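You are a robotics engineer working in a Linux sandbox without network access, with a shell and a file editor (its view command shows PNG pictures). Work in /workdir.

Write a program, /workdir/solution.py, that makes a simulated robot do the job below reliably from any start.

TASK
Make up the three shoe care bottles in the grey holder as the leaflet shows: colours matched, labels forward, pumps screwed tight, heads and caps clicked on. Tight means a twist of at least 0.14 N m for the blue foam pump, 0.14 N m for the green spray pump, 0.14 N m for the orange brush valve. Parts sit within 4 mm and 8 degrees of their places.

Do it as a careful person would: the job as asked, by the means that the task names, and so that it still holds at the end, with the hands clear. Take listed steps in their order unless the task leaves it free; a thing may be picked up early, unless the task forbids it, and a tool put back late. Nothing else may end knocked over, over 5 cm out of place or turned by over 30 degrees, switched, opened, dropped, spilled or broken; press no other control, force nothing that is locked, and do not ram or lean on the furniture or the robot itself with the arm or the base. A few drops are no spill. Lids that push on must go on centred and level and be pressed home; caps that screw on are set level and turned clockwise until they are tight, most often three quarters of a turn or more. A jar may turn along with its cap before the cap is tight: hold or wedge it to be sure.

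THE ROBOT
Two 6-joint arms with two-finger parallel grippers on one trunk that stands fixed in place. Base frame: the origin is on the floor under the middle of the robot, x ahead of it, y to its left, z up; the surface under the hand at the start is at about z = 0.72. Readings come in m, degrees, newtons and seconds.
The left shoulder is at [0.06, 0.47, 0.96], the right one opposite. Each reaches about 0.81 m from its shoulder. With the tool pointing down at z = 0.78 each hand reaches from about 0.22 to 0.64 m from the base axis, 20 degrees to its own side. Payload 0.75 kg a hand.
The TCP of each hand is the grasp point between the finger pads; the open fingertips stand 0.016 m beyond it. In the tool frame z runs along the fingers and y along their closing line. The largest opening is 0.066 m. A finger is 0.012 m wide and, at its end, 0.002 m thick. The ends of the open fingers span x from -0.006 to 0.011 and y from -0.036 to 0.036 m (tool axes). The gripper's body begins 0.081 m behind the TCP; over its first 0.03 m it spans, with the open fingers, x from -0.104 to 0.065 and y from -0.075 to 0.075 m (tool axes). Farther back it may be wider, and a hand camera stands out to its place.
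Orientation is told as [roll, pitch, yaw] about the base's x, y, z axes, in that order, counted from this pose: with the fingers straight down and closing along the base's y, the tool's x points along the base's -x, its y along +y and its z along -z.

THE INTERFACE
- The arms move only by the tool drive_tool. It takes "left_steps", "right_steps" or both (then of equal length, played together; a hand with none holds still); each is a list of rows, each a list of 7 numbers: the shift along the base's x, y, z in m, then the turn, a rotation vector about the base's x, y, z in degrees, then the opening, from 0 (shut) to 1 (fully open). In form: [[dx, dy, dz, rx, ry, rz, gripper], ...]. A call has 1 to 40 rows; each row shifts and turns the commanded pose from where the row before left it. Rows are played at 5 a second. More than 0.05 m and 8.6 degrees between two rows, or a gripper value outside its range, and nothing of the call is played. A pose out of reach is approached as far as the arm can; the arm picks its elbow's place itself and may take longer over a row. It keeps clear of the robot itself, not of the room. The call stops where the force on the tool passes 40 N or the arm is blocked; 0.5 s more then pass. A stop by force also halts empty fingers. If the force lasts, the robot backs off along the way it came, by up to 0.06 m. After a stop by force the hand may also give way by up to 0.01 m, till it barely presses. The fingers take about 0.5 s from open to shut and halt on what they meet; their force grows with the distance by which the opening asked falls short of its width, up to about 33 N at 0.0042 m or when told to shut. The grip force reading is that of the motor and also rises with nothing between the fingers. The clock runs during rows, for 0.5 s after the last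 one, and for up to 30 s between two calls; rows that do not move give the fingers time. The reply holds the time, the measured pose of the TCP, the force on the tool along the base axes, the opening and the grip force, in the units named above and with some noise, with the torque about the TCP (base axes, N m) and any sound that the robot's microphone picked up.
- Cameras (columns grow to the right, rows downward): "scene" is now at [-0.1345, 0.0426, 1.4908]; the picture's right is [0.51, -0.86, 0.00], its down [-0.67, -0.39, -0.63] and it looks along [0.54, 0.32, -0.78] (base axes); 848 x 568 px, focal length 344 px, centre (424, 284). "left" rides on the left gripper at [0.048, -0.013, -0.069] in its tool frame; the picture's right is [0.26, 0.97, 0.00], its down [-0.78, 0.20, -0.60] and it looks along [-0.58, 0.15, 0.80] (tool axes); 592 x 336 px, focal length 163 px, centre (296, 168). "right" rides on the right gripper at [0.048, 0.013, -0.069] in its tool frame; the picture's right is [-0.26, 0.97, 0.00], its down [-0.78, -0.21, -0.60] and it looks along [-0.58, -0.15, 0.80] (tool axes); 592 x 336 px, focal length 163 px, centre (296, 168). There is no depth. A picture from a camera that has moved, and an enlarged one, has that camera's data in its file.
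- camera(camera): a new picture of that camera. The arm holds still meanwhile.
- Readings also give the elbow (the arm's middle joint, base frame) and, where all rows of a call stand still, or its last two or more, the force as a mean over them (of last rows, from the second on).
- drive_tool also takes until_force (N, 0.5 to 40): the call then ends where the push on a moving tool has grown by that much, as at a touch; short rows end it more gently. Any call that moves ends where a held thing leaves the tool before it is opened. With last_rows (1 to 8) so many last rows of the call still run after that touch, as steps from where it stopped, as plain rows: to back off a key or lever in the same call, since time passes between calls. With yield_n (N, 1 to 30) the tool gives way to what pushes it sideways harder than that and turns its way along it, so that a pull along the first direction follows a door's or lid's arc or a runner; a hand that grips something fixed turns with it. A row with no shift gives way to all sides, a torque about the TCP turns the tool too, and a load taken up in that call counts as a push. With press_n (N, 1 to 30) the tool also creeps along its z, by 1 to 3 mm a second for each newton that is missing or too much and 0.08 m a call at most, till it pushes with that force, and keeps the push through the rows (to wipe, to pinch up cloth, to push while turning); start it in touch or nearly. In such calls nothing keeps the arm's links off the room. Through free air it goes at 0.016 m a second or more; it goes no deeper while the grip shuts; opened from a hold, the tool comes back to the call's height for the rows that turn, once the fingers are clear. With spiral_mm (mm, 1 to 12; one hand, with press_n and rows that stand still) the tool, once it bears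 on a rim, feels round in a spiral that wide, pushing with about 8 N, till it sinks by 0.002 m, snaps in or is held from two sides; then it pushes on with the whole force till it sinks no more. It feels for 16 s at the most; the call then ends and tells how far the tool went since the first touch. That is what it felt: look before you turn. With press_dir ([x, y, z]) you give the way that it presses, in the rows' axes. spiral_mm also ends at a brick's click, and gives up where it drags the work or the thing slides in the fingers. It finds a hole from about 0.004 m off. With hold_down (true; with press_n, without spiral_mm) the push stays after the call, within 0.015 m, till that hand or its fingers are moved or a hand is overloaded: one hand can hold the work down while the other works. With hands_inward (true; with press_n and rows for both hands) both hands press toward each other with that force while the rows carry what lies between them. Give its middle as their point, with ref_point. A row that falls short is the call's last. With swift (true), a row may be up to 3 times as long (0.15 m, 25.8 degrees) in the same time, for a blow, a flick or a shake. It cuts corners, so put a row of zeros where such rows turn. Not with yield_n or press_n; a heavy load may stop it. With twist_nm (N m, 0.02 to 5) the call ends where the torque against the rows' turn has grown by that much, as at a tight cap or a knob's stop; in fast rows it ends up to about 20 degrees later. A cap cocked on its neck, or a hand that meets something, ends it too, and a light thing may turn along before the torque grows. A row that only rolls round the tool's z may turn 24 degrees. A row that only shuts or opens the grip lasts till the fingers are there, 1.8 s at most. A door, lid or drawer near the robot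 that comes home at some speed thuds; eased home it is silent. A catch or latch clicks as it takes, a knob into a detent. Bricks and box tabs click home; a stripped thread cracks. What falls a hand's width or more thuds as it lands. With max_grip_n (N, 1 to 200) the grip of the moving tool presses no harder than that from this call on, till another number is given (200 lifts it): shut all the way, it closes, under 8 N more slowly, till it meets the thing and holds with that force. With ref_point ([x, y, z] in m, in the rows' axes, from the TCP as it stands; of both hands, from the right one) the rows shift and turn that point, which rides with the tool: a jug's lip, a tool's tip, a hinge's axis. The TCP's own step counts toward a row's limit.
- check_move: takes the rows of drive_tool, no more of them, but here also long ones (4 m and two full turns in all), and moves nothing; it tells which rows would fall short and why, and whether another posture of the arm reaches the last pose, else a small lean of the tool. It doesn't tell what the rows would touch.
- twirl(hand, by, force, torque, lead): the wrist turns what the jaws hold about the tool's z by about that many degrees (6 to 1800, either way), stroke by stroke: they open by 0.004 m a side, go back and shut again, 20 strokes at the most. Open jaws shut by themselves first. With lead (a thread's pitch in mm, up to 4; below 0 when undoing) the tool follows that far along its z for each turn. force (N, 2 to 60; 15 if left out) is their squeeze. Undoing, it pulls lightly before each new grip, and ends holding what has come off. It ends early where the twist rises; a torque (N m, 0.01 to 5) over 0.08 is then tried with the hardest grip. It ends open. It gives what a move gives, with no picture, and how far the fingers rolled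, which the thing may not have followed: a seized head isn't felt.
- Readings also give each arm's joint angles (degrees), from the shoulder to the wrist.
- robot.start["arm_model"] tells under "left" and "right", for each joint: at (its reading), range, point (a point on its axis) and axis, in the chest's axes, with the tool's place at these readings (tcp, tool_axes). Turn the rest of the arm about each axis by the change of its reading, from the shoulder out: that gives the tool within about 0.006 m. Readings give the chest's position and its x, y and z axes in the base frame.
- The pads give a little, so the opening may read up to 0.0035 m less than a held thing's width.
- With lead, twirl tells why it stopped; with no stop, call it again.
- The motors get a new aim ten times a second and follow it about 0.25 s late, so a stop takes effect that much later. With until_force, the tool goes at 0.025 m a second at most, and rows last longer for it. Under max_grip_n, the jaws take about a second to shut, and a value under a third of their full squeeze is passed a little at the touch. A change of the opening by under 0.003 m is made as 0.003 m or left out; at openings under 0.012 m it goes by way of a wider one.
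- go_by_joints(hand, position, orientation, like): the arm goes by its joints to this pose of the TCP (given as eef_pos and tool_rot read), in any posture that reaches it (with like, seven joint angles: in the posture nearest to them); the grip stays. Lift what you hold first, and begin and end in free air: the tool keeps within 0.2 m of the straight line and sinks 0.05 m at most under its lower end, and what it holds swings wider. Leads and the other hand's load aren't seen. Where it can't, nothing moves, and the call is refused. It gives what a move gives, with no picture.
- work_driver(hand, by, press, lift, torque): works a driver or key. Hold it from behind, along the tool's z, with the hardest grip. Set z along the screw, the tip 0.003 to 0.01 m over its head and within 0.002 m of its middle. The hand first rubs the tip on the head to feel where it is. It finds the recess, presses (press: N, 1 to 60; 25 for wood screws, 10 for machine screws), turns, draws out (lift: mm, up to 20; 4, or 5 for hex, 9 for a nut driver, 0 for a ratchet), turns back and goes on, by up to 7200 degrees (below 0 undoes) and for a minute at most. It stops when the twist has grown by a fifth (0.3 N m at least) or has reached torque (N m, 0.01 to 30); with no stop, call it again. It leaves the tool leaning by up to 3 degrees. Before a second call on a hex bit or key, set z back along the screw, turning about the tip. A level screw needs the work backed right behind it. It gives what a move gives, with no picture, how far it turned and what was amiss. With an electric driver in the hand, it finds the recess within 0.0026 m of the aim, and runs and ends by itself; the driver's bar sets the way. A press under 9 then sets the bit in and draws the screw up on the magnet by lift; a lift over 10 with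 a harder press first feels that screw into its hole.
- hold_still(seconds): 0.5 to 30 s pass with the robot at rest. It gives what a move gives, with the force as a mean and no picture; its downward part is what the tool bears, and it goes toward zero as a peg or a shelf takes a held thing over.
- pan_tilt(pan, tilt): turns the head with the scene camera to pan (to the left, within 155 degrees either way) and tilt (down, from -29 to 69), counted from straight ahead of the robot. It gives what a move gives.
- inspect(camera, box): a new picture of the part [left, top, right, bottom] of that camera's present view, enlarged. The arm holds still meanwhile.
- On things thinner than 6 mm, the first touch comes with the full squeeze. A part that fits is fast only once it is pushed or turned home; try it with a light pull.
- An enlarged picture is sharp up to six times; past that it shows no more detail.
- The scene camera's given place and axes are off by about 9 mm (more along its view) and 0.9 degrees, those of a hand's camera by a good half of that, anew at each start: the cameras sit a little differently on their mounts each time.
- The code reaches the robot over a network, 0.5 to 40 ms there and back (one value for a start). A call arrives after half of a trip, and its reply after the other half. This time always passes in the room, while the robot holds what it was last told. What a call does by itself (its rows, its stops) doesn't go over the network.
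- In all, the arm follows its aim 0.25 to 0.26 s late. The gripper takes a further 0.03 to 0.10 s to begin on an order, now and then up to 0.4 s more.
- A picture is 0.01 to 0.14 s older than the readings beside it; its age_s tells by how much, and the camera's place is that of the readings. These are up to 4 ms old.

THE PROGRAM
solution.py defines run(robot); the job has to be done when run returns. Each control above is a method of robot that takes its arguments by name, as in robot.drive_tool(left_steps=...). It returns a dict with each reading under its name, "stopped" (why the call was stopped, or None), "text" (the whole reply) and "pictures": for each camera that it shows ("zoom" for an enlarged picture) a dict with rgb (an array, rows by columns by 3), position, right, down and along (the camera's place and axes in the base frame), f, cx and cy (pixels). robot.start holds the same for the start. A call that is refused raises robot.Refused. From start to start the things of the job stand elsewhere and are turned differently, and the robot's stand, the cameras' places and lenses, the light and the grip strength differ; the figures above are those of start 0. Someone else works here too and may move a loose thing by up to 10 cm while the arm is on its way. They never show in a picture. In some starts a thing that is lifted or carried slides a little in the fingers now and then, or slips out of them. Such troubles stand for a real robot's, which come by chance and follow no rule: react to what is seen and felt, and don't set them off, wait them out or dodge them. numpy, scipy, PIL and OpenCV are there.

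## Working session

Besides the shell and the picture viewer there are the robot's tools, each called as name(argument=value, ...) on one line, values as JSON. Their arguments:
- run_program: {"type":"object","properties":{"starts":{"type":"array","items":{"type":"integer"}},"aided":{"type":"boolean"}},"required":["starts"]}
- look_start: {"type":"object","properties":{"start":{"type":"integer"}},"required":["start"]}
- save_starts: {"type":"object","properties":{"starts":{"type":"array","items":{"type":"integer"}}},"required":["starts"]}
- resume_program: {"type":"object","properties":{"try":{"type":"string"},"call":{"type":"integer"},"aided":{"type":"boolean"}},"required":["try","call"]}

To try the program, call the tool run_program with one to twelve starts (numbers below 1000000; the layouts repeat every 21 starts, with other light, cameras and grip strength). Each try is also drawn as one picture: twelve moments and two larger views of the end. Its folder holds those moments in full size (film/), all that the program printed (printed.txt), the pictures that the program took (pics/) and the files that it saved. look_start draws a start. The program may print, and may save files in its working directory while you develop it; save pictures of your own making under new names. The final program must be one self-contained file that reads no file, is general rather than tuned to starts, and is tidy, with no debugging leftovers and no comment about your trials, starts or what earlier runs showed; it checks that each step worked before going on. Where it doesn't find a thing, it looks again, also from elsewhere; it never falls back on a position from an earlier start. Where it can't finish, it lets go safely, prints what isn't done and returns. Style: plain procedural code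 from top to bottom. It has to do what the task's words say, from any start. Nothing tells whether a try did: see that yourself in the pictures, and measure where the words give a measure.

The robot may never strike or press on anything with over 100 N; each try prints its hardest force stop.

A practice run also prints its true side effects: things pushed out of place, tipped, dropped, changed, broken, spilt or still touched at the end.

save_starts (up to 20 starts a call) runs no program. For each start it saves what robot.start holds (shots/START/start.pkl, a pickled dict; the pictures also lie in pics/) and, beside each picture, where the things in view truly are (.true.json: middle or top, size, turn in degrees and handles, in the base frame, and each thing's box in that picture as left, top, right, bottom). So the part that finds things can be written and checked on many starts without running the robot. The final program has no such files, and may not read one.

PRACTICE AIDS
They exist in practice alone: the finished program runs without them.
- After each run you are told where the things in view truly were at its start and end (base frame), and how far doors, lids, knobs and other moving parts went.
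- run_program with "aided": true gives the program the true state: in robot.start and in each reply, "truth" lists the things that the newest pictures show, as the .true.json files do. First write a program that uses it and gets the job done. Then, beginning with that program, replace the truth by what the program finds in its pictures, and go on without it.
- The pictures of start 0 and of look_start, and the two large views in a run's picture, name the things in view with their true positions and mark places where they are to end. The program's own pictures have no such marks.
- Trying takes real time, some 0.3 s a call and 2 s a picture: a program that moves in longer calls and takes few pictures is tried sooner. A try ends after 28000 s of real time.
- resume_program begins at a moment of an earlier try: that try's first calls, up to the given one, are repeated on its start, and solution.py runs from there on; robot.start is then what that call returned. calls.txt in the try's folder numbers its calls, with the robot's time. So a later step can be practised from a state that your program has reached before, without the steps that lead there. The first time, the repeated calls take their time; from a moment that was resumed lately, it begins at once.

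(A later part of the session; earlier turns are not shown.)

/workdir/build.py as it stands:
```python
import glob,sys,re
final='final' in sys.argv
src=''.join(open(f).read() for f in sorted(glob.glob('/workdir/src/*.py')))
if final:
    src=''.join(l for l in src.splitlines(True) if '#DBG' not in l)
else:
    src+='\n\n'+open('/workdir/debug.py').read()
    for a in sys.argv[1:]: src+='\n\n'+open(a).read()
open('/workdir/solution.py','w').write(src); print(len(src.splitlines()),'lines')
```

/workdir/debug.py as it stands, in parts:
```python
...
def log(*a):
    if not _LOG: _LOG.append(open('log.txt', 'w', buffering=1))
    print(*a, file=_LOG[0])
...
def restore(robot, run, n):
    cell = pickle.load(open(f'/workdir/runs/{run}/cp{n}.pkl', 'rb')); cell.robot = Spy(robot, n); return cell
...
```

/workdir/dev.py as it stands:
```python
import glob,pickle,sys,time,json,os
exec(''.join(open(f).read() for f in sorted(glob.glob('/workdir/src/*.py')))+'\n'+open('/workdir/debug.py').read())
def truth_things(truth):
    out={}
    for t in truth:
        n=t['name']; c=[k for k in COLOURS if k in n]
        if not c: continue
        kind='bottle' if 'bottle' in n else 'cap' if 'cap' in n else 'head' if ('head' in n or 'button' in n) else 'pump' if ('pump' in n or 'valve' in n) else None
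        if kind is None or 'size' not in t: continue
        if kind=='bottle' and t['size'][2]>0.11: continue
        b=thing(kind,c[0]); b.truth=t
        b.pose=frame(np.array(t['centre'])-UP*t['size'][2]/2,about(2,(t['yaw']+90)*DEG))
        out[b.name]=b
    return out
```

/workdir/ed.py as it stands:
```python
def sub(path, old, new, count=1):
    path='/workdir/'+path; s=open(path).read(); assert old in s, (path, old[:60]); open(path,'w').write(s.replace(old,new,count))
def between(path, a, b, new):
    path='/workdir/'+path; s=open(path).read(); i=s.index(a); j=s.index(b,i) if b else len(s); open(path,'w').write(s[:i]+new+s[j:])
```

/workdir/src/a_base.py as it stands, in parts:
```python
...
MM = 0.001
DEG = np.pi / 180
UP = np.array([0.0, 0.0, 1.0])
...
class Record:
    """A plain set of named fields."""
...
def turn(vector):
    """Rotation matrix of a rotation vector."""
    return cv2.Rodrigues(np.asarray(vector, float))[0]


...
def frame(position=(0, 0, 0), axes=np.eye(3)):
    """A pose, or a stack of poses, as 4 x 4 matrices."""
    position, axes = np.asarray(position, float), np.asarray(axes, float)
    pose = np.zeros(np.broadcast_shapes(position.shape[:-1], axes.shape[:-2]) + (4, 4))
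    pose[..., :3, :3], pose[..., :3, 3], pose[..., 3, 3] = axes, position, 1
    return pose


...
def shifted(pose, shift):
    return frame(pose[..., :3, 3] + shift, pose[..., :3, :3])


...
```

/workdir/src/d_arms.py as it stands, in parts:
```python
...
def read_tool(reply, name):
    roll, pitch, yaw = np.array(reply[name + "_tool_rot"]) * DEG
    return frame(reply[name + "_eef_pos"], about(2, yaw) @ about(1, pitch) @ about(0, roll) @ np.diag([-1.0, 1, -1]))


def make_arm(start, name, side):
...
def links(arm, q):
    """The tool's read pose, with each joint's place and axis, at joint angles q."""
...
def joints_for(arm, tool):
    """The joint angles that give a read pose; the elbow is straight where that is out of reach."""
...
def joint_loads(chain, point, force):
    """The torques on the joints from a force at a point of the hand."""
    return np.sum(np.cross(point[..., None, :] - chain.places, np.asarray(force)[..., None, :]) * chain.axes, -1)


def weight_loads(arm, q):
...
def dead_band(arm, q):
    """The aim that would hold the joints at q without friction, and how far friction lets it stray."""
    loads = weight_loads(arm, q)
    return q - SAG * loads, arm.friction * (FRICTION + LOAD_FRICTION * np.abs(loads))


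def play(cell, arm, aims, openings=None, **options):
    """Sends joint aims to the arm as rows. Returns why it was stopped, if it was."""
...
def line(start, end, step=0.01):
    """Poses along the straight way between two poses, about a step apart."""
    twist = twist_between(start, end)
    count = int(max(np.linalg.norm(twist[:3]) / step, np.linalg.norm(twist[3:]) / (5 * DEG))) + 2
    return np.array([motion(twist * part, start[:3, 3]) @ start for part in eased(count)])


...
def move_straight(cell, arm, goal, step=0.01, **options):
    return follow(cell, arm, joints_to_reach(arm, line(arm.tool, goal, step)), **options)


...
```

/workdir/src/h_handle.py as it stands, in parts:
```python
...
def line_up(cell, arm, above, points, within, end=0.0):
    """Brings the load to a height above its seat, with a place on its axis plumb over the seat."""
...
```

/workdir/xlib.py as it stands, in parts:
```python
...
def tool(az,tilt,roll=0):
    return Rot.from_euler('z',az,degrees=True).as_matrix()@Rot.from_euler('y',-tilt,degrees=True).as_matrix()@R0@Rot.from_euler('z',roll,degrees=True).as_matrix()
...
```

run_program(starts=[19,9], aided=true)

```text
start 19: the program ran to its end; ended at 412 s after 249 calls; force stops 0; side effects: none; picture: runs/015_start19/film.png
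truly, at the start (base frame, m): blue bottle middle [0.336, 0.157, 0.771], turned -179.0 degrees; green bottle middle [0.343, 0.079, 0.771], turned -82.0 degrees; orange bottle middle [0.319, -0.081, 0.771], turned -23.0 degrees; blue foam pump middle [0.376, -0.363, 0.737], turned 125.0 degrees; blue foam head middle [0.38, -0.056, 0.729], turned 166.0 degrees; pale blue cap middle [0.502, -0.321, 0.74], turned -134.0 degrees; green spray pump middle [0.4, -0.125, 0.737], turned 104.0 degrees; green spray button middle [0.524, 0.152, 0.729], turned 91.0 degrees; pale green cap middle [0.437, -0.331, 0.74], turned 78.0 degrees; orange brush valve middle [0.476, -0.185, 0.737], turned 88.0 degrees; orange brush head middle [0.47, 0.202, 0.731], turned -49.0 degrees; pale orange cap middle [0.365, -0.002, 0.74], turned 174.0 degrees; dryer door middle [0.53, -0.517, 0.844], turned to 0.0 degrees (shut 0.0, open 110.0); dryer dial middle [0.526, -0.6, 0.988], turned to 0.0 degrees (shut 0.0, open 180.0); dryer start key middle [0.532, -0.688, 0.996], slid to -0.0 (shut 0.0, open 0.004); care set leaflet middle [0.724, -0.524, 1.163], turned -111.0 degrees
truly, at the end (base frame, m): blue bottle middle [0.469, 0.054, 0.777], turned -90.0 degrees; green bottle middle [0.469, -0.019, 0.777], turned -90.0 degrees; orange bottle middle [0.469, -0.094, 0.777], turned -90.0 degrees; blue foam pump middle [0.376, -0.363, 0.737], turned 125.0 degrees; blue foam head middle [0.38, -0.056, 0.729], turned 166.0 degrees; pale blue cap middle [0.502, -0.321, 0.74], turned -134.0 degrees; green spray pump middle [0.4, -0.125, 0.737], turned 104.0 degrees; green spray button middle [0.524, 0.152, 0.729], turned 91.0 degrees; pale green cap middle [0.437, -0.331, 0.74], turned 78.0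 degrees; orange brush valve middle [0.476, -0.185, 0.737], turned 88.0 degrees; orange brush head middle [0.47, 0.202, 0.731], turned -49.0 degrees; pale orange cap middle [0.365, -0.002, 0.74], turned 174.0 degrees; neutral polish lid middle [0.57, -0.2, 0.74], turned -80.0 degrees; neutral polish tin middle [0.57, -0.2, 0.731], turned -80.0 degrees; grey cloth middle [0.657, 0.009, 0.722], its own corners [[0.522, 0.132, 0.722], [0.531, -0.117, 0.724], [0.783, -0.111, 0.722], [0.774, 0.139, 0.722]], 100% lying open; black polish lid middle [0.66, -0.23, 0.74], turned -110.0 degrees
truly, parts that move: dryer door turns from 0 (shut) to 110 (open) degrees: 0 at the start, 0 to 0 on the way, 0 at the end; dryer dial turns from 0 (shut) to 180 (open) degrees: 0 at the start, 0 to 0 on the way, 0 at the end; dryer start key slides from 0 (shut) to 4 (open) mm: -0 at the start, -0 to -0 on the way, -0 at the end; dial turns from 0 (shut) to 355 (open) degrees: 0 at the start, 0 to 0 on the way, 0 at the end

start 9: the program ran to its end; ended at 319 s after 212 calls; force stops 0; side effects: none; picture: runs/015_start9/film.png
truly, at the start (base frame, m): blue bottle middle [0.366, 0.198, 0.771], turned 150.0 degrees; green bottle middle [0.482, 0.202, 0.771], turned -14.0 degrees; orange bottle middle [0.295, 0.154, 0.771], turned 22.0 degrees; blue foam pump middle [0.325, -0.129, 0.736], turned 101.0 degrees; blue foam head middle [0.493, -0.191, 0.729], turned -123.0 degrees; pale blue cap middle [0.394, 0.11, 0.74], turned 44.0 degrees; green spray pump middle [0.395, -0.314, 0.737], turned -35.0 degrees; green spray button middle [0.414, -0.175, 0.729], turned -32.0 degrees; pale green cap middle [0.338, -0.335, 0.74], turned 18.0 degrees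; orange brush valve middle [0.343, -0.197, 0.736], turned -56.0 degrees; orange brush head middle [0.425, 0.176, 0.731], turned -179.0 degrees; pale orange cap middle [0.337, -0.05, 0.74], turned -109.0 degrees; neutral polish lid middle [0.57, -0.2, 0.74], turned -80.0 degrees; dryer door middle [0.53, -0.517, 0.844], turned to 0.0 degrees (shut 0.0, open 110.0); neutral polish tin middle [0.57, -0.2, 0.731], turned -80.0 degrees; black polish lid middle [0.66, -0.23, 0.74], turned -110.0 degrees
truly, at the end (base frame, m): blue bottle middle [0.469, 0.054, 0.777], turned -90.0 degrees; green bottle middle [0.469, -0.021, 0.777], turned -90.0 degrees; orange bottle middle [0.468, -0.095, 0.777], turned -92.0 degrees; blue foam pump middle [0.325, -0.129, 0.736], turned 101.0 degrees; blue foam head middle [0.493, -0.191, 0.729], turned -123.0 degrees; pale blue cap middle [0.394, 0.11, 0.74], turned 44.0 degrees; green spray pump middle [0.395, -0.314, 0.737], turned -35.0 degrees; green spray button middle [0.414, -0.175, 0.729], turned -32.0 degrees; pale green cap middle [0.338, -0.335, 0.74], turned 18.0 degrees; orange brush valve middle [0.343, -0.197, 0.736], turned -56.0 degrees; orange brush head middle [0.425, 0.176, 0.731], turned -179.0 degrees; pale orange cap middle [0.337, -0.05, 0.74], turned -109.0 degrees; neutral polish lid middle [0.57, -0.2, 0.74], turned -80.0 degrees; neutral polish tin middle [0.57, -0.2, 0.731], turned -80.0 degrees; grey cloth middle [0.657, 0.008, 0.722], its own corners [[0.522, 0.132, 0.722], [0.531, -0.117, 0.724], [0.783, -0.111, 0.722], [0.774, 0.139, 0.722]], 100% lying open; black polish lid middle [0.66, -0.23, 0.74], turned -110.0 degrees
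truly, parts that move: dryer door turns from 0 (shut) to 110 (open) degrees: 0 at the start, 0 to 0 on the way, 0 at the end; dryer dial turns from 0 (shut) to 180 (open) degrees: 0 at the start, 0 to 0 on the way, 0 at the end; dryer start key slides from 0 (shut) to 4 (open) mm: -0 at the start, -0 to -0 on the way, -0 at the end; dial turns from 0 (shut) to 355 (open) degrees: 0 at the start, 0 to 0 on the way, 0 at the end
```

```bash
cd /workdir
grep  "^PLAN\|^line\|^seat\|^down\|^TRUTH\|^at grip\|^in hand\|^near\|^watch\|^CHECK" runs/015_start19/log.txt | cut -c1-200
```

```text
CHECKPOINT 55 survey
PLAN blue bottle 0.3 arm 0 lean 10 w 0.042 True
near -0.05 [1 -1.6 1.2 -0.2 -0 0.2] opening 0.066
at grip [0.1 0.1 -0.7 0.2 -0.2 -0.1]
in hand [0.6 -0.2 -0.8 0.2 0.1 -0.4]
TRUTH lifted bB[0.9 0.2 0.1]y0 true[-135 180 88] yaw-179.0 tilt1 mine tilt0.8
watch 1282 [1.82 87 27 0.29] [1.59 92 29 0.33] own 12
TRUTH hover bB[-0.3 0.4 -0.4]y0 true[0 73 104] yaw-90.0 tilt0 mine tilt0.5
CHECKPOINT 74 hover
line up [0.08 1.16 38.03] 0.57 0.2
line up [-0.57 -0.39 39.19] 0.25 0.3
line up [-0.18 0.35 39.55] 0.45 0.3
line up [-0.07 0.11 39.71] 0.44 0.3
TRUTH lined bB[-0.4 -0.1 -0.4]y0 true[0 75 94] yaw-90.0 tilt0 mine tilt0.4
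down [-0.83 0.06 24.86] 0.4002208384401026
TRUTH down bB[-0.5 -0.1 -0.3]y-0 true[0 75 79] yaw-90.0 tilt1 mine tilt0.4
down 0.012 [0.53 -0.66 12.28] 0.12407104227720679
down -0.002 [0.51 -0.9 3.07] 0.25448769522906833
down -0.006 [0.9 -1 2.77] 0.2532094205654456
TRUTH bottom bB[-0.2 0.2 -0.4]y0 true[1 74 57] yaw-90.0 tilt0 mine tilt0.3
TRUTH placed bB[-0.4 0.4 -0.5]y0 true[1 74 57] yaw-90.0 tilt0 mine tilt0.2
seat [0.44 -0.68 2.63]
CHECKPOINT 112 placed
PLAN green bottle 0.5 arm 1 lean 30 w 0.042 True
near -0.05 [0.6 -0.1 1.8 0.1 -0.2 0.2] opening 0.066
at grip [0.4 -0.1 0.8 -0.1 0.1 0]
in hand [1.2 -0.1 0.7 0 -0.2 0]
TRUTH lifted gB[-0.5 -0.2 0.4]y0 true[-124 99 86] yaw-83.0 tilt0 mine tilt0.5
watch 1399 [1.98 -8 18 0.29] [1.81 -11 23 0.32] own 82
TRUTH hover gB[0.5 0.2 -0]y-1 true[2 -2 103] yaw-90.0 tilt0 mine tilt0.2
CHECKPOINT 128 hover
line up [0.67 -0.73 38.13] 0.29 -0.2
line up [-0.11 -0.63 37.73] 0.26 0.2
line up [-0.93 -0.77 37.85] 0.35 0.4
line up [-0.62 -0.52 37.52] 0.44 0.2
line up [1.37 -0.02 37.55] 0.78 -0.5
TRUTH lined gB[-0.3 -0.1 -0.6]y-1 true[1 0 92] yaw-90.0 tilt1 mine tilt0.8
down [-0.5 0.03 30.18] 0.1052752348496803
TRUTH down gB[0.4 0.1 -1]y0 true[-1 0 85] yaw-90.0 tilt0 mine tilt0.1
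down 0.012 [-0.43 0.01 14.5] 0.3351355780364742
down -0.002 [-0.09 1.23 2.68] 0.4560167770442559
down -0.006 [0.93 1.74 2.48] 0.5367948197218922
TRUTH bottom gB[0.7 0.3 -0.7]y-0 true[0 1 57] yaw-90.0 tilt0 mine tilt0.5
TRUTH placed gB[-0.3 -0.2 -0.7]y-0 true[1 1 57] yaw-90.0 tilt0 mine tilt0.1
seat [0.59 0.75 2.5]
CHECKPOINT 179 placed
PLAN orange bottle 0.1 arm 1 lean 10 w 0.042 True
near -0.05 [0.1 -1.6 0.2 -0.1 0 -0.1] opening 0.066
at grip [0 0.7 0.1 -0.2 -0 -0.2]
in hand [-0.1 -0.2 0.5 0.2 -0.6 -0]
TRUTH lifted oB[0.7 -1.3 -0.2]y-0 true[-149 -61 90] yaw-22.0 tilt0 mine tilt0.6
watch 1297 [1.94 -5 16 0.28] [1.81 -20 25 0.31] own 78
TRUTH hover oB[-0.1 -0.7 -1]y-0 true[-1 -75 102] yaw-90.0 tilt1 mine tilt0.6
CHECKPOINT 196 hover
line up [0.74 0.14 39.29] 0.38 -0.2
line up [0.6 0.05 38.2] 0.11 -0.2
line up [-0.72 -0.53 38.92] 0.27 -0.1
line up [1.75 1.27 40.19] 0.28 -0.1
line up [1.9 0.18 39.22] 0.48 -0.1
TRUTH lined oB[0.5 0.1 -0.9]y-0 true[1 -75 94] yaw-90.0 tilt1 mine tilt0.5
down [-0.79 0.28 27.8] 0.07513266995075878
TRUTH down oB[0.3 0.2 -1.3]y-0 true[-1 -75 83] yaw-90.0 tilt1 mine tilt0.1
down 0.012 [-0.8 0.14 12.47] 0.20189874968560068
down -0.002 [0.59 0.62 2.13] 0.4160439107374723
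down -0.006 [0.88 1.63 2.04] 0.3706650165384351
TRUTH bottom oB[0.7 0.3 -1.1]y0 true[0 -74 57] yaw-90.0 tilt1 mine tilt0.4
TRUTH placed oB[-0.4 -0.3 -1.1]y0 true[1 -74 57] yaw-90.0 tilt0 mine tilt0.4
seat [0.32 0.44 2.08]
CHECKPOINT 249 placed
```

```bash
cd /workdir && grep  "^PLAN\|^line\|^seat\|^down\|^at grip\|^in hand\|^near\|^CHECK" runs/015_start9/log.txt | cut -c1-200; awk '/CHECKPOINT 4. hover/{f=1} f&&n++<34' runs/015_start19/log.txt | cut -c1-190
```

```text
CHECKPOINT 23 survey
PLAN blue bottle 0.2 arm 0 lean 20 w 0.042 True
near -0.05 [-0.7 1.5 2.1 -0 -0.5 0.6] opening 0.066
at grip [0.6 -0 -0.2 -0.2 -0 -0.1]
in hand [-0.5 -0.2 -0.2 0.1 0.2 -0]
CHECKPOINT 38 hover
line up [-0.2 -0.63 37.04] 0.2 -0.3
line up [-0.26 -0.79 37.59] 0.24 -0.4
line up [-0.95 0.73 37.92] 0.05 -0.2
line up [-1.05 0.59 38.47] 0.04 -0.3
line up [-0.41 -0.14 38.53] 0.11 -0.1
down [-0.33 0.48 29.52] 0.1567182240439284
down 0.012 [0.25 -0.28 13.78] 0.2298309620062107
down -0.002 [0.33 -0.29 3.17] 0.32534485997922963
down -0.006 [0.83 -0.78 2.67] 0.3263189761075616
seat [0.66 -0.74 2.81]
CHECKPOINT 91 placed
PLAN green bottle 1.0 arm 0 lean 30 w 0.042 True
near -0.05 [-0.8 -0.3 0.2 0.1 -0 -0.7] opening 0.066
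at grip [0 -0.2 1.2 0.1 -0 0.2]
in hand [0.3 0.4 1.2 -0.2 -0.7 0.2]
CHECKPOINT 106 hover
line up [0.49 -0.05 40.12] 0.04 0.7
line up [-0.04 1.44 38.05] 0.09 0.3
line up [-0.15 0.36 38.49] 0.17 0.3
line up [-0.04 0.14 38.75] 0.24 0.3
down [0.8 -0.56 27.83] 0.046479001744566005
down 0.012 [0.19 -0.5 11] 0.00450855988364252
down -0.002 [0.37 -0.43 3.15] 0.31922228900668054
down -0.006 [1.41 -1.1 2.88] 0.7086550643293074
seat [0.45 -0.52 3.18]
CHECKPOINT 146 placed
PLAN orange bottle 1.5 arm 1 lean 40 w 0.042 True
near -0.05 [-0.7 2.1 2 0.2 -0.2 -0.1] opening 0.066
at grip [0.1 0.3 -0.5 -0 -0 0.1]
in hand [-0.2 -0 -0.5 0 -0 -0]
CHECKPOINT 167 hover
line up [0.66 0.26 37.58] 0.81 0.7
line up [0.14 1.36 38.04] 0.42 0.7
line up [-1.15 0.63 37.32] 0.31 0.8
line up [-0.21 0.06 38.42] 0.47 1.2
down [-0.29 -0.99 23.65] 0.3985252341324182
down 0.012 [-0.43 -1.42 8.88] 0.4659749421952152
down -0.002 [1.22 -0.38 2.8] 0.33518476240898054
down -0.006 [2.77 0.23 2.37] 0.8214047300254524
seat [-0.09 -0.22 3.25]
CHECKPOINT 212 placed
```

```bash
cd /workdir && awk '/CHECKPOINT 196 hover/{f=1} f&&n++<84' runs/015_start19/log.txt | cut -c1-150 | grep -v "^FIT" | sed 's/w41.*F/F/' | paste - - | cut -c1-230 | head -42
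```

```text
CHECKPOINT 196 hover	  #197  348.4 r  4 [485.6 -83 830.2] F [2.3 2.7 -1.4] T [-0.03 0.04 0.01]  
      err [0.14 -0.16 0.36 -0.17 -0.37 0.42] way [-1 1 1 1 -1 -1] [-0.8 0.4 -0.3] [0.84 1.09 0.77 0.7 1.13 1.12]	  #198  349.7 r  4 [485.4 -83.2 830.2] F [1.2 0.8 -2] T [0.02 -0.02 0.01]  
      err [-0.03 -0 0.01 0.23 0.14 -0.12] way [0 0 0 -1 -1 1] [-0.7 0 0] [0.86 1.1 0.54 0.71 1.12 1.14]	  #199  351.0 r  4 [484.9 -83.8 830.1] F [-1.2 -1.1 -1.5] T [0.02 -0.02 -0.01]  
      err [-0.03 -0 0.01 0.22 0.35 -0.13] way [0 0 0 -1 -1 1] [-1.2 -0.5 -0.1] [0.86 1.1 0.54 0.86 1.12 1.23]	  #200  352.3 r  4 [487.2 -82.8 830.6] F [2.2 1.9 -2.6] T [0.01 0.03 0]  
      err [0.03 -0.08 0.1 -0.14 -0.47 0.03] way [0 0 0 -1 -1 1] [1.1 0.7 0.4] [0.86 1.1 0.54 0.94 1.13 1.28]	  #201  353.7 r  4 [487.2 -82.9 830.6] F [1.1 1.8 -1.7] T [0.03 -0.01 -0.02]  
      err [0.02 0.03 -0.07 -0.16 -0.29 0.08] way [0 0 0 1 1 -1] [1.2 0.6 0.1] [0.86 1.1 0.54 0.91 1.12 1.27]	  #202  355.0 r  4 [486.6 -83.1 830.9] F [2.3 2.4 -0.7] T [-0.04 0.03 0.02]  
      err [-0.02 -0.04 0.01 0.03 -0.16 -0.05] way [0 0 0 1 1 -1] [0.6 0.3 0.4] [0.86 1.1 0.54 1 1.34 1.27]	line up [0.74 0.14 39.29] 0.38 -0.2
  #205  356.6 r  4 [483.5 -84.9 830.3] F [-1.5 -0.8 -1.9] T [0.02 0 0.01]  	      err [0.03 0 0.14 0.08 0.66 -0.26] way [0 0 0 1 1 -1] [-2.7 -1.5 -1] [0.86 1.1 0.54 0.99 1.41 1.25]
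  #206  357.9 r  4 [485.5 -82.9 832.5] F [-0.7 -1.2 -1.8] T [-0.04 0.01 0.01]  	      err [0.06 -0.19 -0.05 0.1 0.32 -0.05] way [-1 1 -1 1 -1 1] [-0.9 0.4 2] [0.86 1.1 0.55 0.97 1.24 1.19]
  #207  359.3 r  4 [487.1 -82.9 829.5] F [1.1 1.1 -2.4] T [0.01 0.02 0.02]  	      err [0.07 0.23 -0.24 -0.27 -0.02 0.11] way [-1 1 1 -1 -1 1] [0.7 0.4 -1] [0.86 1.12 0.53 0.97 1.41 1.21]
  #208  360.6 r  4 [485.6 -83.4 829.5] F [-2.1 -1.5 -1.7] T [-0.05 -0.03 0.01]  	      err [-0 -0.05 0.08 0.09 0.16 0.04] way [0 0 0 1 1 -1] [-0.9 -0.3 0] [0.86 1.11 0.63 0.85 1.41 1.19]
  #209  361.9 r  4 [485.7 -83.3 829.8] F [1.2 -0.5 -1.8] T [-0.02 -0.02 0.01]  	      err [-0.02 -0.05 0.03 0.17 0.18 0.02] way [0 0 0 -1 -1 1] [-0.7 -0.2 0.2] [0.86 1.11 0.63 0.82 1.33 1.2]
  #210  363.2 r  4 [487.1 -83 830] F [-0.3 0 -2] T [0.02 -0.08 -0.04]  	      err [-0.02 0.03 -0.09 -0.02 -0.05 0.1] way [0 0 0 -1 -1 1] [0.6 0.2 0.2] [0.86 1.11 0.63 0.88 1.4 1.2]
line up [0.6 0.05 38.2] 0.11 -0.2	  #213  364.9 r  4 [487.2 -82.7 830.2] F [1.2 0.7 -1.7] T [-0.03 0.04 -0.03]  
      err [-0 0.02 -0.02 0.01 -0.25 -0.01] way [0 0 0 1 1 -1] [0.7 0.6 0] [0.86 1.11 0.63 0.88 1.39 1.18]	  #214  366.2 r  4 [487.2 -82.7 830.3] F [0.6 1.6 -2] T [-0.04 -0.02 -0.04]  
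      err [0 -0.01 -0.01 0 -0.25 -0.01] way [0 0 0 -1 1 1] [0.7 0.6 0.2] [0.86 1.11 0.63 0.87 1.5 1.18]	  #215  367.5 r  4 [485.4 -84.3 830.1] F [-1.3 -1.9 -2.3] T [0.03 0 0.01]  
      err [0.04 0.03 -0.09 -0.19 0.55 0.1] way [0 0 0 -1 1 1] [-1.1 -1.1 -0.1] [0.86 1.11 0.63 0.87 1.57 1.18]	  #216  368.8 r  4 [487.8 -82.3 830.6] F [0.5 -0.3 -1] T [-0.02 0.01 -0.01]  
      err [0 -0.01 -0 -0.06 -0.44 0.06] way [0 0 0 1 -1 -1] [1.3 0.9 0.3] [0.86 1.11 0.63 0.87 1.48 1.18]	  #217  370.2 r  4 [485.7 -83.4 830.5] F [-0.3 0.6 -1.6] T [0.02 0 -0.04]  
      err [-0.04 0.02 -0.07 0.18 0.32 -0.14] way [0 0 0 1 1 -1] [-0.8 -0.3 0.1] [0.86 1.11 0.63 0.88 1.29 1.2]	  #218  371.5 r  4 [486 -83.2 830.8] F [0.6 0.3 -1.5] T [-0.06 0.01 0.01]  
      err [-0.01 -0.05 0.04 0.11 0.11 -0.05] way [0 0 0 -1 -1 1] [-0.5 -0.1 0.2] [0.86 1.11 0.63 0.86 1.2 1.2]	line up [-0.72 -0.53 38.92] 0.27 -0.1
  #221  373.1 r  4 [488.2 -82.3 830.7] F [0.7 1.5 -2] T [0.02 -0.05 0]  	      err [0.02 0.12 -0.17 -0.16 -0.36 0] way [0 0 0 -1 -1 -1] [1.6 0.9 -0.2] [0.86 1.11 0.63 0.9 1.24 1.21]
  #222  374.5 r  4 [486.1 -83.4 831] F [0.8 -1.2 -1.2] T [0.05 -0.03 -0.01]  	      err [0.01 -0.08 0.08 -0.03 0.08 -0] way [0 0 0 1 1 -1] [-0.4 -0.3 0.4] [0.86 1.15 0.62 0.89 1.16 1.21]
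  #223  375.8 r  4 [486.2 -83.3 831.2] F [0.7 -0.1 -2.6] T [0.03 -0.04 -0.01]  	      err [0 0.01 -0.07 -0 0.18 0.01] way [0 0 0 -1 -1 -1] [-0.2 -0.2 0.2] [0.86 1.15 0.62 0.9 1.14 1.21]
  #224  377.2 r  4 [485.8 -83.7 831.4] F [-0.4 0.8 -2.4] T [0.03 -0.03 0.01]  	      err [-0.02 0.02 -0.09 0.06 0.39 -0.04] way [0 0 0 -1 -1 -1] [-0.7 -0.6 0.2] [0.86 1.15 0.62 0.9 1.18 1.21]
  #225  378.6 r  4 [485.9 -83.8 831.5] F [-1.4 -1.6 -1.8] T [-0.01 -0.01 -0.03]  	      err [-0.02 -0.01 -0.01 0.01 0.29 -0.01] way [0 0 0 -1 -1 -1] [-0.6 -0.7 0] [0.86 1.15 0.62 0.9 1.25 1.21]
  #226  379.9 r  4 [487.8 -81.8 832.4] F [0.8 1 -2.6] T [-0.04 0.01 -0.02]  	      err [0.01 -0.1 0.08 0.08 -0.56 -0] way [0 0 0 1 -1 -1] [1.1 1.4 0.8] [0.86 1.15 0.62 0.9 1.27 1.21]
line up [1.75 1.27 40.19] 0.28 -0.1	  #229  381.5 r  4 [486.7 -83.3 832.1] F [-0.3 -0.6 -2.1] T [0.03 0.01 0.03]  
      err [0.02 0.09 -0.21 -0.12 0.25 0] way [0 0 0 1 1 1] [0.1 -0.1 0.1] [0.86 1.14 0.62 0.89 1.24 1.21]	  #230  382.8 r  4 [486.8 -83.2 832.3] F [-0.6 0.2 -3.2] T [0.06 -0.01 -0.01]  
      err [0 0.01 -0.07 -0.07 0.07 0.04] way [0 0 0 1 -1 -1] [0.2 -0.1 0.2] [0.86 1.14 0.62 0.88 1.14 1.21]	  #231  384.1 r  4 [486.9 -83 832.5] F [0.2 -0.7 -2.1] T [0.03 0 0.01]  
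      err [0.01 -0.07 0.11 -0.04 -0.19 0.02] way [0 0 0 1 1 -1] [0.3 0.1 0.2] [0.86 1.14 0.62 0.89 1.14 1.22]	  #232  385.5 r  4 [485.6 -83.8 829.9] F [-0.8 -0.8 -1.4] T [0.06 0 0.01]  
      err [0 -0.03 0.17 0.03 0.02 0.09] way [-1 -1 1 1 -1 -1] [-0.8 -0.5 -0.6] [0.86 1.14 0.62 0.89 1.16 1.22]	  #233  386.8 r  4 [485.5 -84 830.1] F [-0.5 0.7 -1.2] T [0 0.02 0.01]  
      err [-0.01 0.04 -0.13 0.01 0.47 0.01] way [0 0 0 -1 -1 1] [-0.8 -0.6 0.1] [0.86 1.13 0.56 0.89 1.16 1.23]	  #234  388.1 r  4 [487.8 -82.9 831.1] F [1.2 0.4 -1.7] T [-0.09 0 0.01]  
      err [0.01 -0.08 -0.03 -0.21 -0.29 0.04] way [0 0 0 -1 -1 -1] [1.4 0.4 1] [0.86 1.13 0.54 0.89 1.23 1.23]	line up [1.9 0.18 39.22] 0.48 -0.1
TRUTH lined oB[0.5 0.1 -0.9]y-0 true[1 -75 94] yaw-90.0 tilt1 mine tilt0.5	  #238  390.7 r  8 [485.7 -83.2 819.8] F [0 0.2 -2.5] T [-0.01 -0.02 -0.02]  
      err [0.04 -0.07 0.18 0.08 -0.11 0.02] way [1 1 1 1 -1 -1] [-0.7 0.2 -0.2] [0.86 1.13 0.54 0.88 1.2 1.23]	down [-0.79 0.28 27.8] 0.07513266995075878
TRUTH down oB[0.3 0.2 -1.3]y-0 true[-1 -75 83] yaw-90.0 tilt1 mine tilt0.1	  #240  393.0 r  8 [485.8 -83.4 804.5] F [0.4 0.2 -1.7] T [0 0.05 0]  
      err [-0.03 -0.14 0.18 0.22 -0.03 0.02] way [-1 1 1 1 -1 -1] [-0.6 -0 0.5] [0.86 1.13 0.54 0.88 1.2 1.23]	down 0.012 [-0.8 0.14 12.47] 0.20189874968560068
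  #241  394.9 r  7 [486.7 -83.2 794.2] F [-1.7 -1 0.7] T [0.06 0.04 -0.01]  	      err [-0.03 -0.6 0.35 0.1 -0.16 0.05] way [1 1 1 -1 -1 -1] [0.3 0.2 4.1] [0.86 1.13 0.54 0.88 1.2 1.23]
down -0.002 [0.59 0.62 2.13] 0.4160439107374723	  #242  396.7 r  6 [487.1 -82.2 794.1] F [-3.8 -3.4 6.5] T [0 0.34 0]  
      err [-0.01 -0.72 -0.23 0.13 0.64 -0.07] way [1 1 -1 -1 -1 -1] [0.7 1.2 8] [0.86 1.13 0.54 0.88 1.2 1.23]	
```

```bash
cd /workdir && cat > sv1.py <<'EOF'
from dev import *
def load(run):
    out=[]; f=open(f'/workdir/runs/{run}/moves.pkl','rb')
    while True:
        try: out.append(pickle.load(f))
        except EOFError: return out
START=pickle.load(open('shots/0/start.pkl','rb'))
def series(run,name,start):
    arm=make_arm(start,name,1 if name=='left' else -1); cmd=links(arm,arm.aim).tool; R=[]
    for n,k,r in load(run):
        if name+'_steps' not in k: continue
        aims=[]
        for row in np.array(k[name+'_steps']):
            cmd=frame(cmd[:3,3]+row[:3],turn(row[3:6]*DEG)@cmd[:3,:3]); aims.append(joints_for(arm,cmd))
        q=joints_for(arm,read_tool(r,name)); ch=links(arm,q)
        tau=joint_loads(ch,ch.tool[:3,3],np.array(r[name+'_ft_force']))+ch.axes@np.array(r[name+'_wrist_torque'])
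        R.append(Record(n=n,aims=np.array(aims),q=q,tau=tau,t=r['time'],r=r,k=k,g=weight_loads(arm,q)))
    return arm,R
if __name__=='__main__':
    arm,R=series('015_start19','right',pickle.load(open('shots/19/start.pkl','rb')))
    R=[r for r in R if 196<r.n<235]; z=R[0].q
    for r in R:
        print(r.n,*[ '| %5.2f %5.2f q%5.2f t%5.2f'%((r.aims[0,j]-z[j])/DEG,(r.aims[-1,j]-z[j])/DEG,(r.q[j]-z[j])/DEG,-r.tau[j]) for j in (2,3,4)], np.array(r.r['right_joint angles'])[-3:])
EOF
python3 sv1.py
```

```text
197 | -0.49 -0.91 q 0.00 t 0.59 |  0.49  0.39 q 0.00 t-0.09 |  0.30  0.40 q 0.00 t 0.61 [6.4 62.8 -52]
198 | -0.73 -0.73 q 0.01 t-0.14 |  0.07  0.16 q 0.07 t 0.06 |  0.09  0.18 q 0.08 t 0.27 [6.4 62.9 -52]
199 | -0.72 -0.72 q 0.02 t-0.92 |  0.01  0.13 q 0.13 t 0.04 |  0.03  0.12 q 0.29 t-0.33 [6.4 63.1 -52]
200 | -0.71 -0.71 q 0.12 t 0.07 | -0.00  0.12 q-0.15 t 0.00 | -0.13 -0.03 q-0.53 t 0.50 [6.2 62.4 -52]
201 | -0.67 -0.67 q 0.05 t 0.12 |  0.22  0.11 q-0.25 t-0.12 |  0.17  0.08 q-0.44 t 0.38 [6.1 62.4 -52]
202 | -0.74 -0.74 q 0.06 t 0.74 |  0.25  0.12 q-0.11 t-0.05 |  0.37  0.26 q-0.25 t 0.59 [6.2 62.7 -52]
205 | -0.59 -0.59 q 0.34 t-1.06 |  0.32  0.19 q 0.03 t-0.03 |  0.40  0.29 q 0.54 t-0.36 [6.4 63.5 -52.3]
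206 | -1.29 -1.05 q-0.22 t-0.98 |  0.35  0.27 q 0.16 t 0.15 |  0.25  0.36 q 0.53 t-0.33 [6.5 63.5 -52.2]
207 | -0.73 -1.03 q-0.42 t-0.27 |  0.09  0.22 q-0.21 t 0.00 |  0.10  0.23 q 0.20 t 0.24 [6.2 63 -52.1]
208 | -1.17 -1.17 q-0.34 t-1.30 |  0.26  0.15 q-0.04 t 0.06 |  0.51  0.39 q 0.53 t-0.56 [6.3 63.4 -52.1]
209 | -1.09 -1.09 q-0.30 t-0.37 |  0.01  0.12 q 0.04 t 0.27 |  0.14  0.25 q 0.47 t 0.09 [6.3 63.4 -52.1]
210 | -1.06 -1.06 q-0.39 t-0.60 | -0.01  0.10 q-0.09 t 0.02 |  0.05  0.16 q 0.22 t-0.01 [6.2 63.1 -51.9]
213 | -1.05 -1.05 q-0.31 t-0.15 |  0.22  0.10 q-0.07 t 0.05 |  0.33  0.21 q 0.06 t 0.19 [6.2 63 -51.9]
214 | -1.07 -1.07 q-0.31 t-0.16 |  0.09  0.10 q-0.07 t-0.09 |  0.45  0.33 q 0.07 t 0.24 [6.3 63 -51.9]
215 | -1.07 -1.07 q-0.40 t-1.35 |  0.09  0.10 q-0.26 t 0.14 |  0.56  0.44 q 0.89 t-0.46 [6.1 63.7 -51.9]
216 | -1.16 -1.16 q-0.40 t-0.27 |  0.22  0.11 q-0.22 t 0.12 |  0.19  0.31 q-0.02 t-0.00 [6.2 62.9 -51.9]
217 | -1.16 -1.16 q-0.47 t-0.42 |  0.23  0.12 q 0.00 t-0.12 |  0.61  0.51 q 0.77 t 0.01 [6.3 63.6 -51.9]
218 | -1.23 -1.23 q-0.43 t-0.30 |  0.01  0.13 q 0.02 t 0.09 |  0.36  0.46 q 0.63 t 0.05 [6.3 63.5 -51.9]
221 | -1.05 -1.05 q-0.46 t-0.10 |  0.11  0.13 q-0.21 t-0.08 |  0.19  0.29 q 0.03 t 0.30 [6.1 62.8 -51.9]
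222 | -1.09 -1.09 q-0.38 t-0.36 |  0.25  0.14 q-0.13 t 0.26 |  0.67  0.57 q 0.62 t 0.01 [6.2 63.5 -52]
223 | -1.02 -1.02 q-0.45 t-0.60 |  0.11  0.12 q-0.13 t 0.14 |  0.41  0.50 q 0.67 t 0.09 [6.2 63.5 -52]
224 | -1.09 -1.09 q-0.54 t-0.62 |  0.08  0.11 q-0.08 t-0.11 |  0.42  0.51 q 0.96 t 0.03 [6.2 63.7 -52]
225 | -1.18 -1.18 q-0.55 t-1.18 |  0.15  0.16 q-0.08 t 0.10 |  0.38  0.48 q 0.98 t-0.45 [6.2 63.8 -52]
226 | -1.19 -1.19 q-0.47 t-0.45 |  0.32  0.20 q 0.03 t 0.01 |  0.28  0.38 q 0.16 t 0.16 [6.3 63.1 -52]
229 | -1.00 -1.00 q-0.57 t-0.81 |  0.23  0.19 q-0.14 t 0.07 |  0.60  0.50 q 0.85 t-0.16 [6.2 63.7 -52]
230 | -1.07 -1.06 q-0.64 t-1.02 |  0.31  0.19 q-0.14 t-0.08 |  0.56  0.62 q 0.90 t-0.09 [6.2 63.7 -52]
231 | -1.13 -1.13 q-0.53 t-0.71 |  0.33  0.21 q-0.12 t 0.14 |  0.75  0.71 q 0.72 t-0.08 [6.2 63.6 -52]
232 | -0.21 -0.50 q 0.22 t-0.73 |  0.46  0.34 q 0.07 t 0.01 | -0.13 -0.05 q 0.09 t-0.22 [6.4 63 -52]
233 | -0.39 -0.39 q 0.09 t-0.35 |  0.21  0.33 q 0.04 t-0.14 | -0.38 -0.28 q 0.32 t-0.03 [6.4 63.1 -52]
234 | -0.47 -0.47 q 0.06 t-0.22 |  0.31  0.33 q-0.17 t 0.17 | -0.42 -0.32 q-0.30 t 0.14 [6.1 62.6 -52]
```

```bash
cd /workdir && cat > exp7.py <<'EOF'
def run(robot):
    cell=restore(robot,'015_start19',196); arm=cell.arms[1]; r=np.random.default_rng(1)
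    move_straight(cell,arm,shifted(arm.tool,.04*UP)); q0=arm.q.copy(); mid,band=dead_band(arm,q0); out=[]
    amp=np.array([.5,.5,.5,1,1,1])*DEG
    P=dict(H=[0,0,0],A=[-1,-1,0,0,0],B=[-2,-2,0,0,0],A1=[-1.5,0,0,0],D=[-1.5,-1.5,-1,-.5,0,0,0],E=[-1.5,-1.5,-1.25,-1,-.75,-.5,-.25,0,0,0],
           F=[2,-1.6,1.3,-1,.8,-.6,.4,-.2,0,0],G=[1.5,1.5,-1,-1,.7,.7,-.45,-.45,.25,.25,0,0])
    for name,p in P.items():
        E=[]
        for n in range(10):
            d=r.uniform(-.3,.3,6)*DEG*(.5,.5,.5,1,1,1); p=np.array(p,float)[:,None]
            if name in 'FG': aims=mid+d+p*(amp*.5+band)
            elif name=='H': aims=mid+d+band*np.sign(q0+d-arm.q)+0*p
            else: aims=mid+d+p*amp+np.where((p<0)&(p==p[0]),-band,band)
            play(cell,arm,np.vstack([aims,mid+d])); p=p[:,0]
            E.append(np.r_[(arm.q-q0-d)/DEG,(links(arm,arm.q).tool-links(arm,q0+d).tool)[:3,3]/MM])
        E=np.array(E); log('PAT',name,'mean',E.mean(0),'sd',E.std(0)); log('   q4',E[:,4]); out.append((name,E))
    pickle.dump(out,open('pat.pkl','wb'))
EOF
python3 build.py exp7.py
```

```text
1683 lines
```

resume_program(try="015_start19", call=196)

```text
start 19: the program ran to its end; ended at 525 s after 81 calls; force stops 0; side effects: cs brush bottle is still touched; picture: runs/016_start19/film.png
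truly, at the start (base frame, m): blue bottle middle [0.336, 0.157, 0.771], turned -179.0 degrees; green bottle middle [0.343, 0.079, 0.771], turned -82.0 degrees; orange bottle middle [0.319, -0.081, 0.771], turned -23.0 degrees; blue foam pump middle [0.376, -0.363, 0.737], turned 125.0 degrees; blue foam head middle [0.38, -0.056, 0.729], turned 166.0 degrees; pale blue cap middle [0.502, -0.321, 0.74], turned -134.0 degrees; green spray pump middle [0.4, -0.125, 0.737], turned 104.0 degrees; green spray button middle [0.524, 0.152, 0.729], turned 91.0 degrees; pale green cap middle [0.437, -0.331, 0.74], turned 78.0 degrees; orange brush valve middle [0.476, -0.185, 0.737], turned 88.0 degrees; orange brush head middle [0.47, 0.202, 0.731], turned -49.0 degrees; pale orange cap middle [0.365, -0.002, 0.74], turned 174.0 degrees; dryer door middle [0.53, -0.517, 0.844], turned to 0.0 degrees (shut 0.0, open 110.0); dryer dial middle [0.526, -0.6, 0.988], turned to 0.0 degrees (shut 0.0, open 180.0); dryer start key middle [0.532, -0.688, 0.996], slid to -0.0 (shut 0.0, open 0.004); care set leaflet middle [0.724, -0.524, 1.163], turned -111.0 degrees
truly, at the end (base frame, m): blue bottle middle [0.469, 0.054, 0.777], turned -90.0 degrees; green bottle middle [0.469, -0.019, 0.777], turned -90.0 degrees; orange bottle middle [0.464, -0.095, 0.851], turned -89.0 degrees; blue foam pump middle [0.376, -0.363, 0.737], turned 125.0 degrees; blue foam head middle [0.38, -0.056, 0.729], turned 166.0 degrees; pale blue cap middle [0.502, -0.321, 0.74], turned -134.0 degrees; green spray pump middle [0.4, -0.125, 0.737], turned 104.0 degrees; green spray button middle [0.524, 0.152, 0.729], turned 91.0 degrees; pale green cap middle [0.437, -0.331, 0.74], turned 78.0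 degrees; orange brush valve middle [0.476, -0.185, 0.737], turned 88.0 degrees; orange brush head middle [0.47, 0.202, 0.731], turned -49.0 degrees; pale orange cap middle [0.365, -0.002, 0.74], turned 174.0 degrees; neutral polish lid middle [0.57, -0.2, 0.74], turned -80.0 degrees; neutral polish tin middle [0.57, -0.2, 0.731], turned -80.0 degrees; grey cloth middle [0.657, 0.009, 0.722], its own corners [[0.522, 0.132, 0.722], [0.531, -0.117, 0.724], [0.783, -0.111, 0.722], [0.774, 0.139, 0.722]], 100% lying open; black polish lid middle [0.66, -0.23, 0.74], turned -110.0 degrees
truly, parts that move: dryer door turns from 0 (shut) to 110 (open) degrees: 0 at the start, 0 to 0 on the way, 0 at the end; dryer dial turns from 0 (shut) to 180 (open) degrees: 0 at the start, 0 to 0 on the way, 0 at the end; dryer start key slides from 0 (shut) to 4 (open) mm: -0 at the start, -0 to -0 on the way, -0 at the end
```

```bash
cd /workdir && grep -A1 "^PAT" runs/016*/log.txt | grep -v "^--"
```

```text
PAT H mean [0.12 0.07 -0.14 0.07 0.25 0.02 -1.17 0.82 -0.01] sd [0.11 0.11 0.1 0.09 0.22 0.09 1 0.78 1.09]
   q4 [0.37 0.16 0.37 0.01 0.33 0.1 0.14 0.38 0.73 -0.1]
PAT A mean [0.07 0.09 -0.12 0.15 0.32 -0.18 -1.31 0.49 -0.31] sd [0.09 0.19 0.35 0.09 0.28 0.11 0.69 1.04 1.04]
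   q4 [0.17 0.18 -0.01 0.26 0.53 0.38 0.67 0.58 0.61 -0.21]
PAT B mean [0.28 -0.01 0.07 0.07 0.32 -0.13 -3.09 1.22 -0.38] sd [0.14 0.2 0.33 0.06 0.2 0.1 1.28 1.04 1.23]
   q4 [0.48 0.07 0.28 0.11 0.2 0.14 0.46 0.67 0.6 0.22]
PAT A1 mean [0.09 0.02 0.16 0.16 0.11 -0.29 -1.8 0.28 -1.05] sd [0.22 0.11 0.26 0.08 0.24 0.26 1.58 1.31 1.2]
   q4 [0.31 -0.08 -0.24 0.32 0.29 -0.31 -0.03 0.24 0.23 0.36]
PAT D mean [0.09 0.01 0 0.1 0.33 -0.32 -1.68 0.11 -0.2] sd [0.06 0.18 0.2 0.06 0.23 0.14 0.59 0.63 1.26]
   q4 [0.29 0.67 0.67 0.12 0.44 0.02 0.4 -0.05 0.37 0.38]
PAT E mean [0.06 -0.09 0.38 0.15 0.19 -0.38 -2.48 -0.66 -1.22] sd [0.05 0.17 0.29 0.06 0.24 0.12 0.84 0.54 0.82]
   q4 [0.22 0.29 0.18 0.58 0.49 -0.14 -0.05 0.38 0.09 -0.15]
PAT F mean [0.21 -0.18 0.17 0.13 0.03 -0.34 -2.14 1.38 0.87] sd [0.09 0.24 0.29 0.06 0.25 0.09 0.83 0.89 1.63]
   q4 [-0.19 0.03 -0.19 0.02 -0.35 0.17 0.17 0.2 -0.14 0.57]
PAT G mean [0.18 0.02 0.05 0.13 0.34 -0.37 -2.57 0.65 -0.57] sd [0.12 0.17 0.17 0.09 0.15 0.17 0.87 1.12 1.82]
   q4 [0.33 0.36 0.54 0.23 0.65 0.28 0.38 0.12 0.29 0.21]
```

```bash
cd /workdir && cat > exp7.py <<'EOF'
def run(robot):
    cell=restore(robot,'015_start19',196); arm=cell.arms[1]; r=np.random.default_rng(1)
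    move_straight(cell,arm,shifted(arm.tool,.04*UP)); q0=arm.q.copy(); a0=arm.aim.copy(); out=[]
    for j,st,N in ((4,.06,24),(4,.15,12),(3,.08,14),(0,.06,14),(1,.08,16),(2,.08,18)):
        E=[]
        for d in np.r_[np.arange(1,N+1),np.arange(N-1,-N//2,-1)]*st:
            play(cell,arm,(a0+d*DEG*(np.arange(6)==j))[None]); ch=links(arm,arm.q)
            E.append(np.r_[d,(arm.q-q0)/DEG,joint_loads(ch,ch.tool[:3,3],arm.force)+ch.axes@arm.torque])
        out.append((j,np.array(E))); play(cell,arm,np.tile(a0,(3,1)))
    pickle.dump(out,open('pat.pkl','wb'))
EOF
python3 build.py exp7.py
```

```text
1676 lines
```

resume_program(try="015_start19", call=196)

```text
start 19: the program ran to its end; ended at 530 s after 246 calls; force stops 0; side effects: cs brush bottle is still touched; picture: runs/017_start19/film.png
truly, at the start (base frame, m): blue bottle middle [0.336, 0.157, 0.771], turned -179.0 degrees; green bottle middle [0.343, 0.079, 0.771], turned -82.0 degrees; orange bottle middle [0.319, -0.081, 0.771], turned -23.0 degrees; blue foam pump middle [0.376, -0.363, 0.737], turned 125.0 degrees; blue foam head middle [0.38, -0.056, 0.729], turned 166.0 degrees; pale blue cap middle [0.502, -0.321, 0.74], turned -134.0 degrees; green spray pump middle [0.4, -0.125, 0.737], turned 104.0 degrees; green spray button middle [0.524, 0.152, 0.729], turned 91.0 degrees; pale green cap middle [0.437, -0.331, 0.74], turned 78.0 degrees; orange brush valve middle [0.476, -0.185, 0.737], turned 88.0 degrees; orange brush head middle [0.47, 0.202, 0.731], turned -49.0 degrees; pale orange cap middle [0.365, -0.002, 0.74], turned 174.0 degrees; dryer door middle [0.53, -0.517, 0.844], turned to 0.0 degrees (shut 0.0, open 110.0); dryer dial middle [0.526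, -0.6, 0.988], turned to 0.0 degrees (shut 0.0, open 180.0); dryer start key middle [0.532, -0.688, 0.996], slid to -0.0 (shut 0.0, open 0.004); care set leaflet middle [0.724, -0.524, 1.163], turned -111.0 degrees
truly, at the end (base frame, m): blue bottle middle [0.469, 0.054, 0.777], turned -90.0 degrees; green bottle middle [0.469, -0.019, 0.777], turned -90.0 degrees; orange bottle middle [0.469, -0.093, 0.866], turned -90.0 degrees; blue foam pump middle [0.376, -0.363, 0.737], turned 125.0 degrees; blue foam head middle [0.38, -0.056, 0.729], turned 166.0 degrees; pale blue cap middle [0.502, -0.321, 0.74], turned -134.0 degrees; green spray pump middle [0.4, -0.125, 0.737], turned 104.0 degrees; green spray button middle [0.524, 0.152, 0.729], turned 91.0 degrees; pale green cap middle [0.437, -0.331, 0.74], turned 78.0 degrees; orange brush valve middle [0.476, -0.185, 0.737], turned 88.0 degrees; orange brush head middle [0.47, 0.202, 0.731], turned -49.0 degrees; pale orange cap middle [0.365, -0.002, 0.74], turned 174.0 degrees; neutral polish lid middle [0.57, -0.2, 0.74], turned -80.0 degrees; neutral polish tin middle [0.57, -0.2, 0.731], turned -80.0 degrees; grey cloth middle [0.657, 0.009, 0.722], its own corners [[0.522, 0.132, 0.722], [0.531, -0.117, 0.724], [0.783, -0.111, 0.722], [0.774, 0.139, 0.722]], 100% lying open; black polish lid middle [0.66, -0.23, 0.74], turned -110.0 degrees
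truly, parts that move: dryer door turns from 0 (shut) to 110 (open) degrees: 0 at the start, 0 to 0 on the way, 0 at the end; dryer dial turns from 0 (shut) to 180 (open) degrees: 0 at the start, 0 to 0 on the way, 0 at the end; dryer start key slides from 0 (shut) to 4 (open) mm: -0 at the start, -0 to -0 on the way, -0 at the end
```

```bash
cd /workdir && python3 - <<'EOF'
import pickle,glob,numpy as np,cv2
out=pickle.load(open(glob.glob('runs/017*/pat.pkl')[0],'rb'))
im=np.full((700,1500,3),255,np.uint8)
cols=[(200,0,0),(0,150,0),(0,150,255),(200,0,200),(0,0,230),(150,150,150)]
for k,(j,E) in enumerate(out):
    x0,y0=(k%3)*500+10,(k//3)*350+215
    X=x0+np.arange(len(E))*480/len(E)
    for g in np.arange(-1,2.1,.5): cv2.line(im,(x0,int(y0-g*110)),(x0+480,int(y0-g*110)),(225,225,225))
    cv2.polylines(im,[np.c_[X,y0-E[:,0]*110].astype(np.int32)],False,(0,0,0),1)
    for i in range(5): cv2.polylines(im,[np.c_[X,y0-E[:,1+i]*110].astype(np.int32)],False,cols[i],2 if i==j else 1)
    cv2.putText(im,f'joint {j}',(x0,y0-190),0,.6,cols[j],2)
cv2.imwrite('v/a.png',im)
EOF
```

```text
(no output)
```

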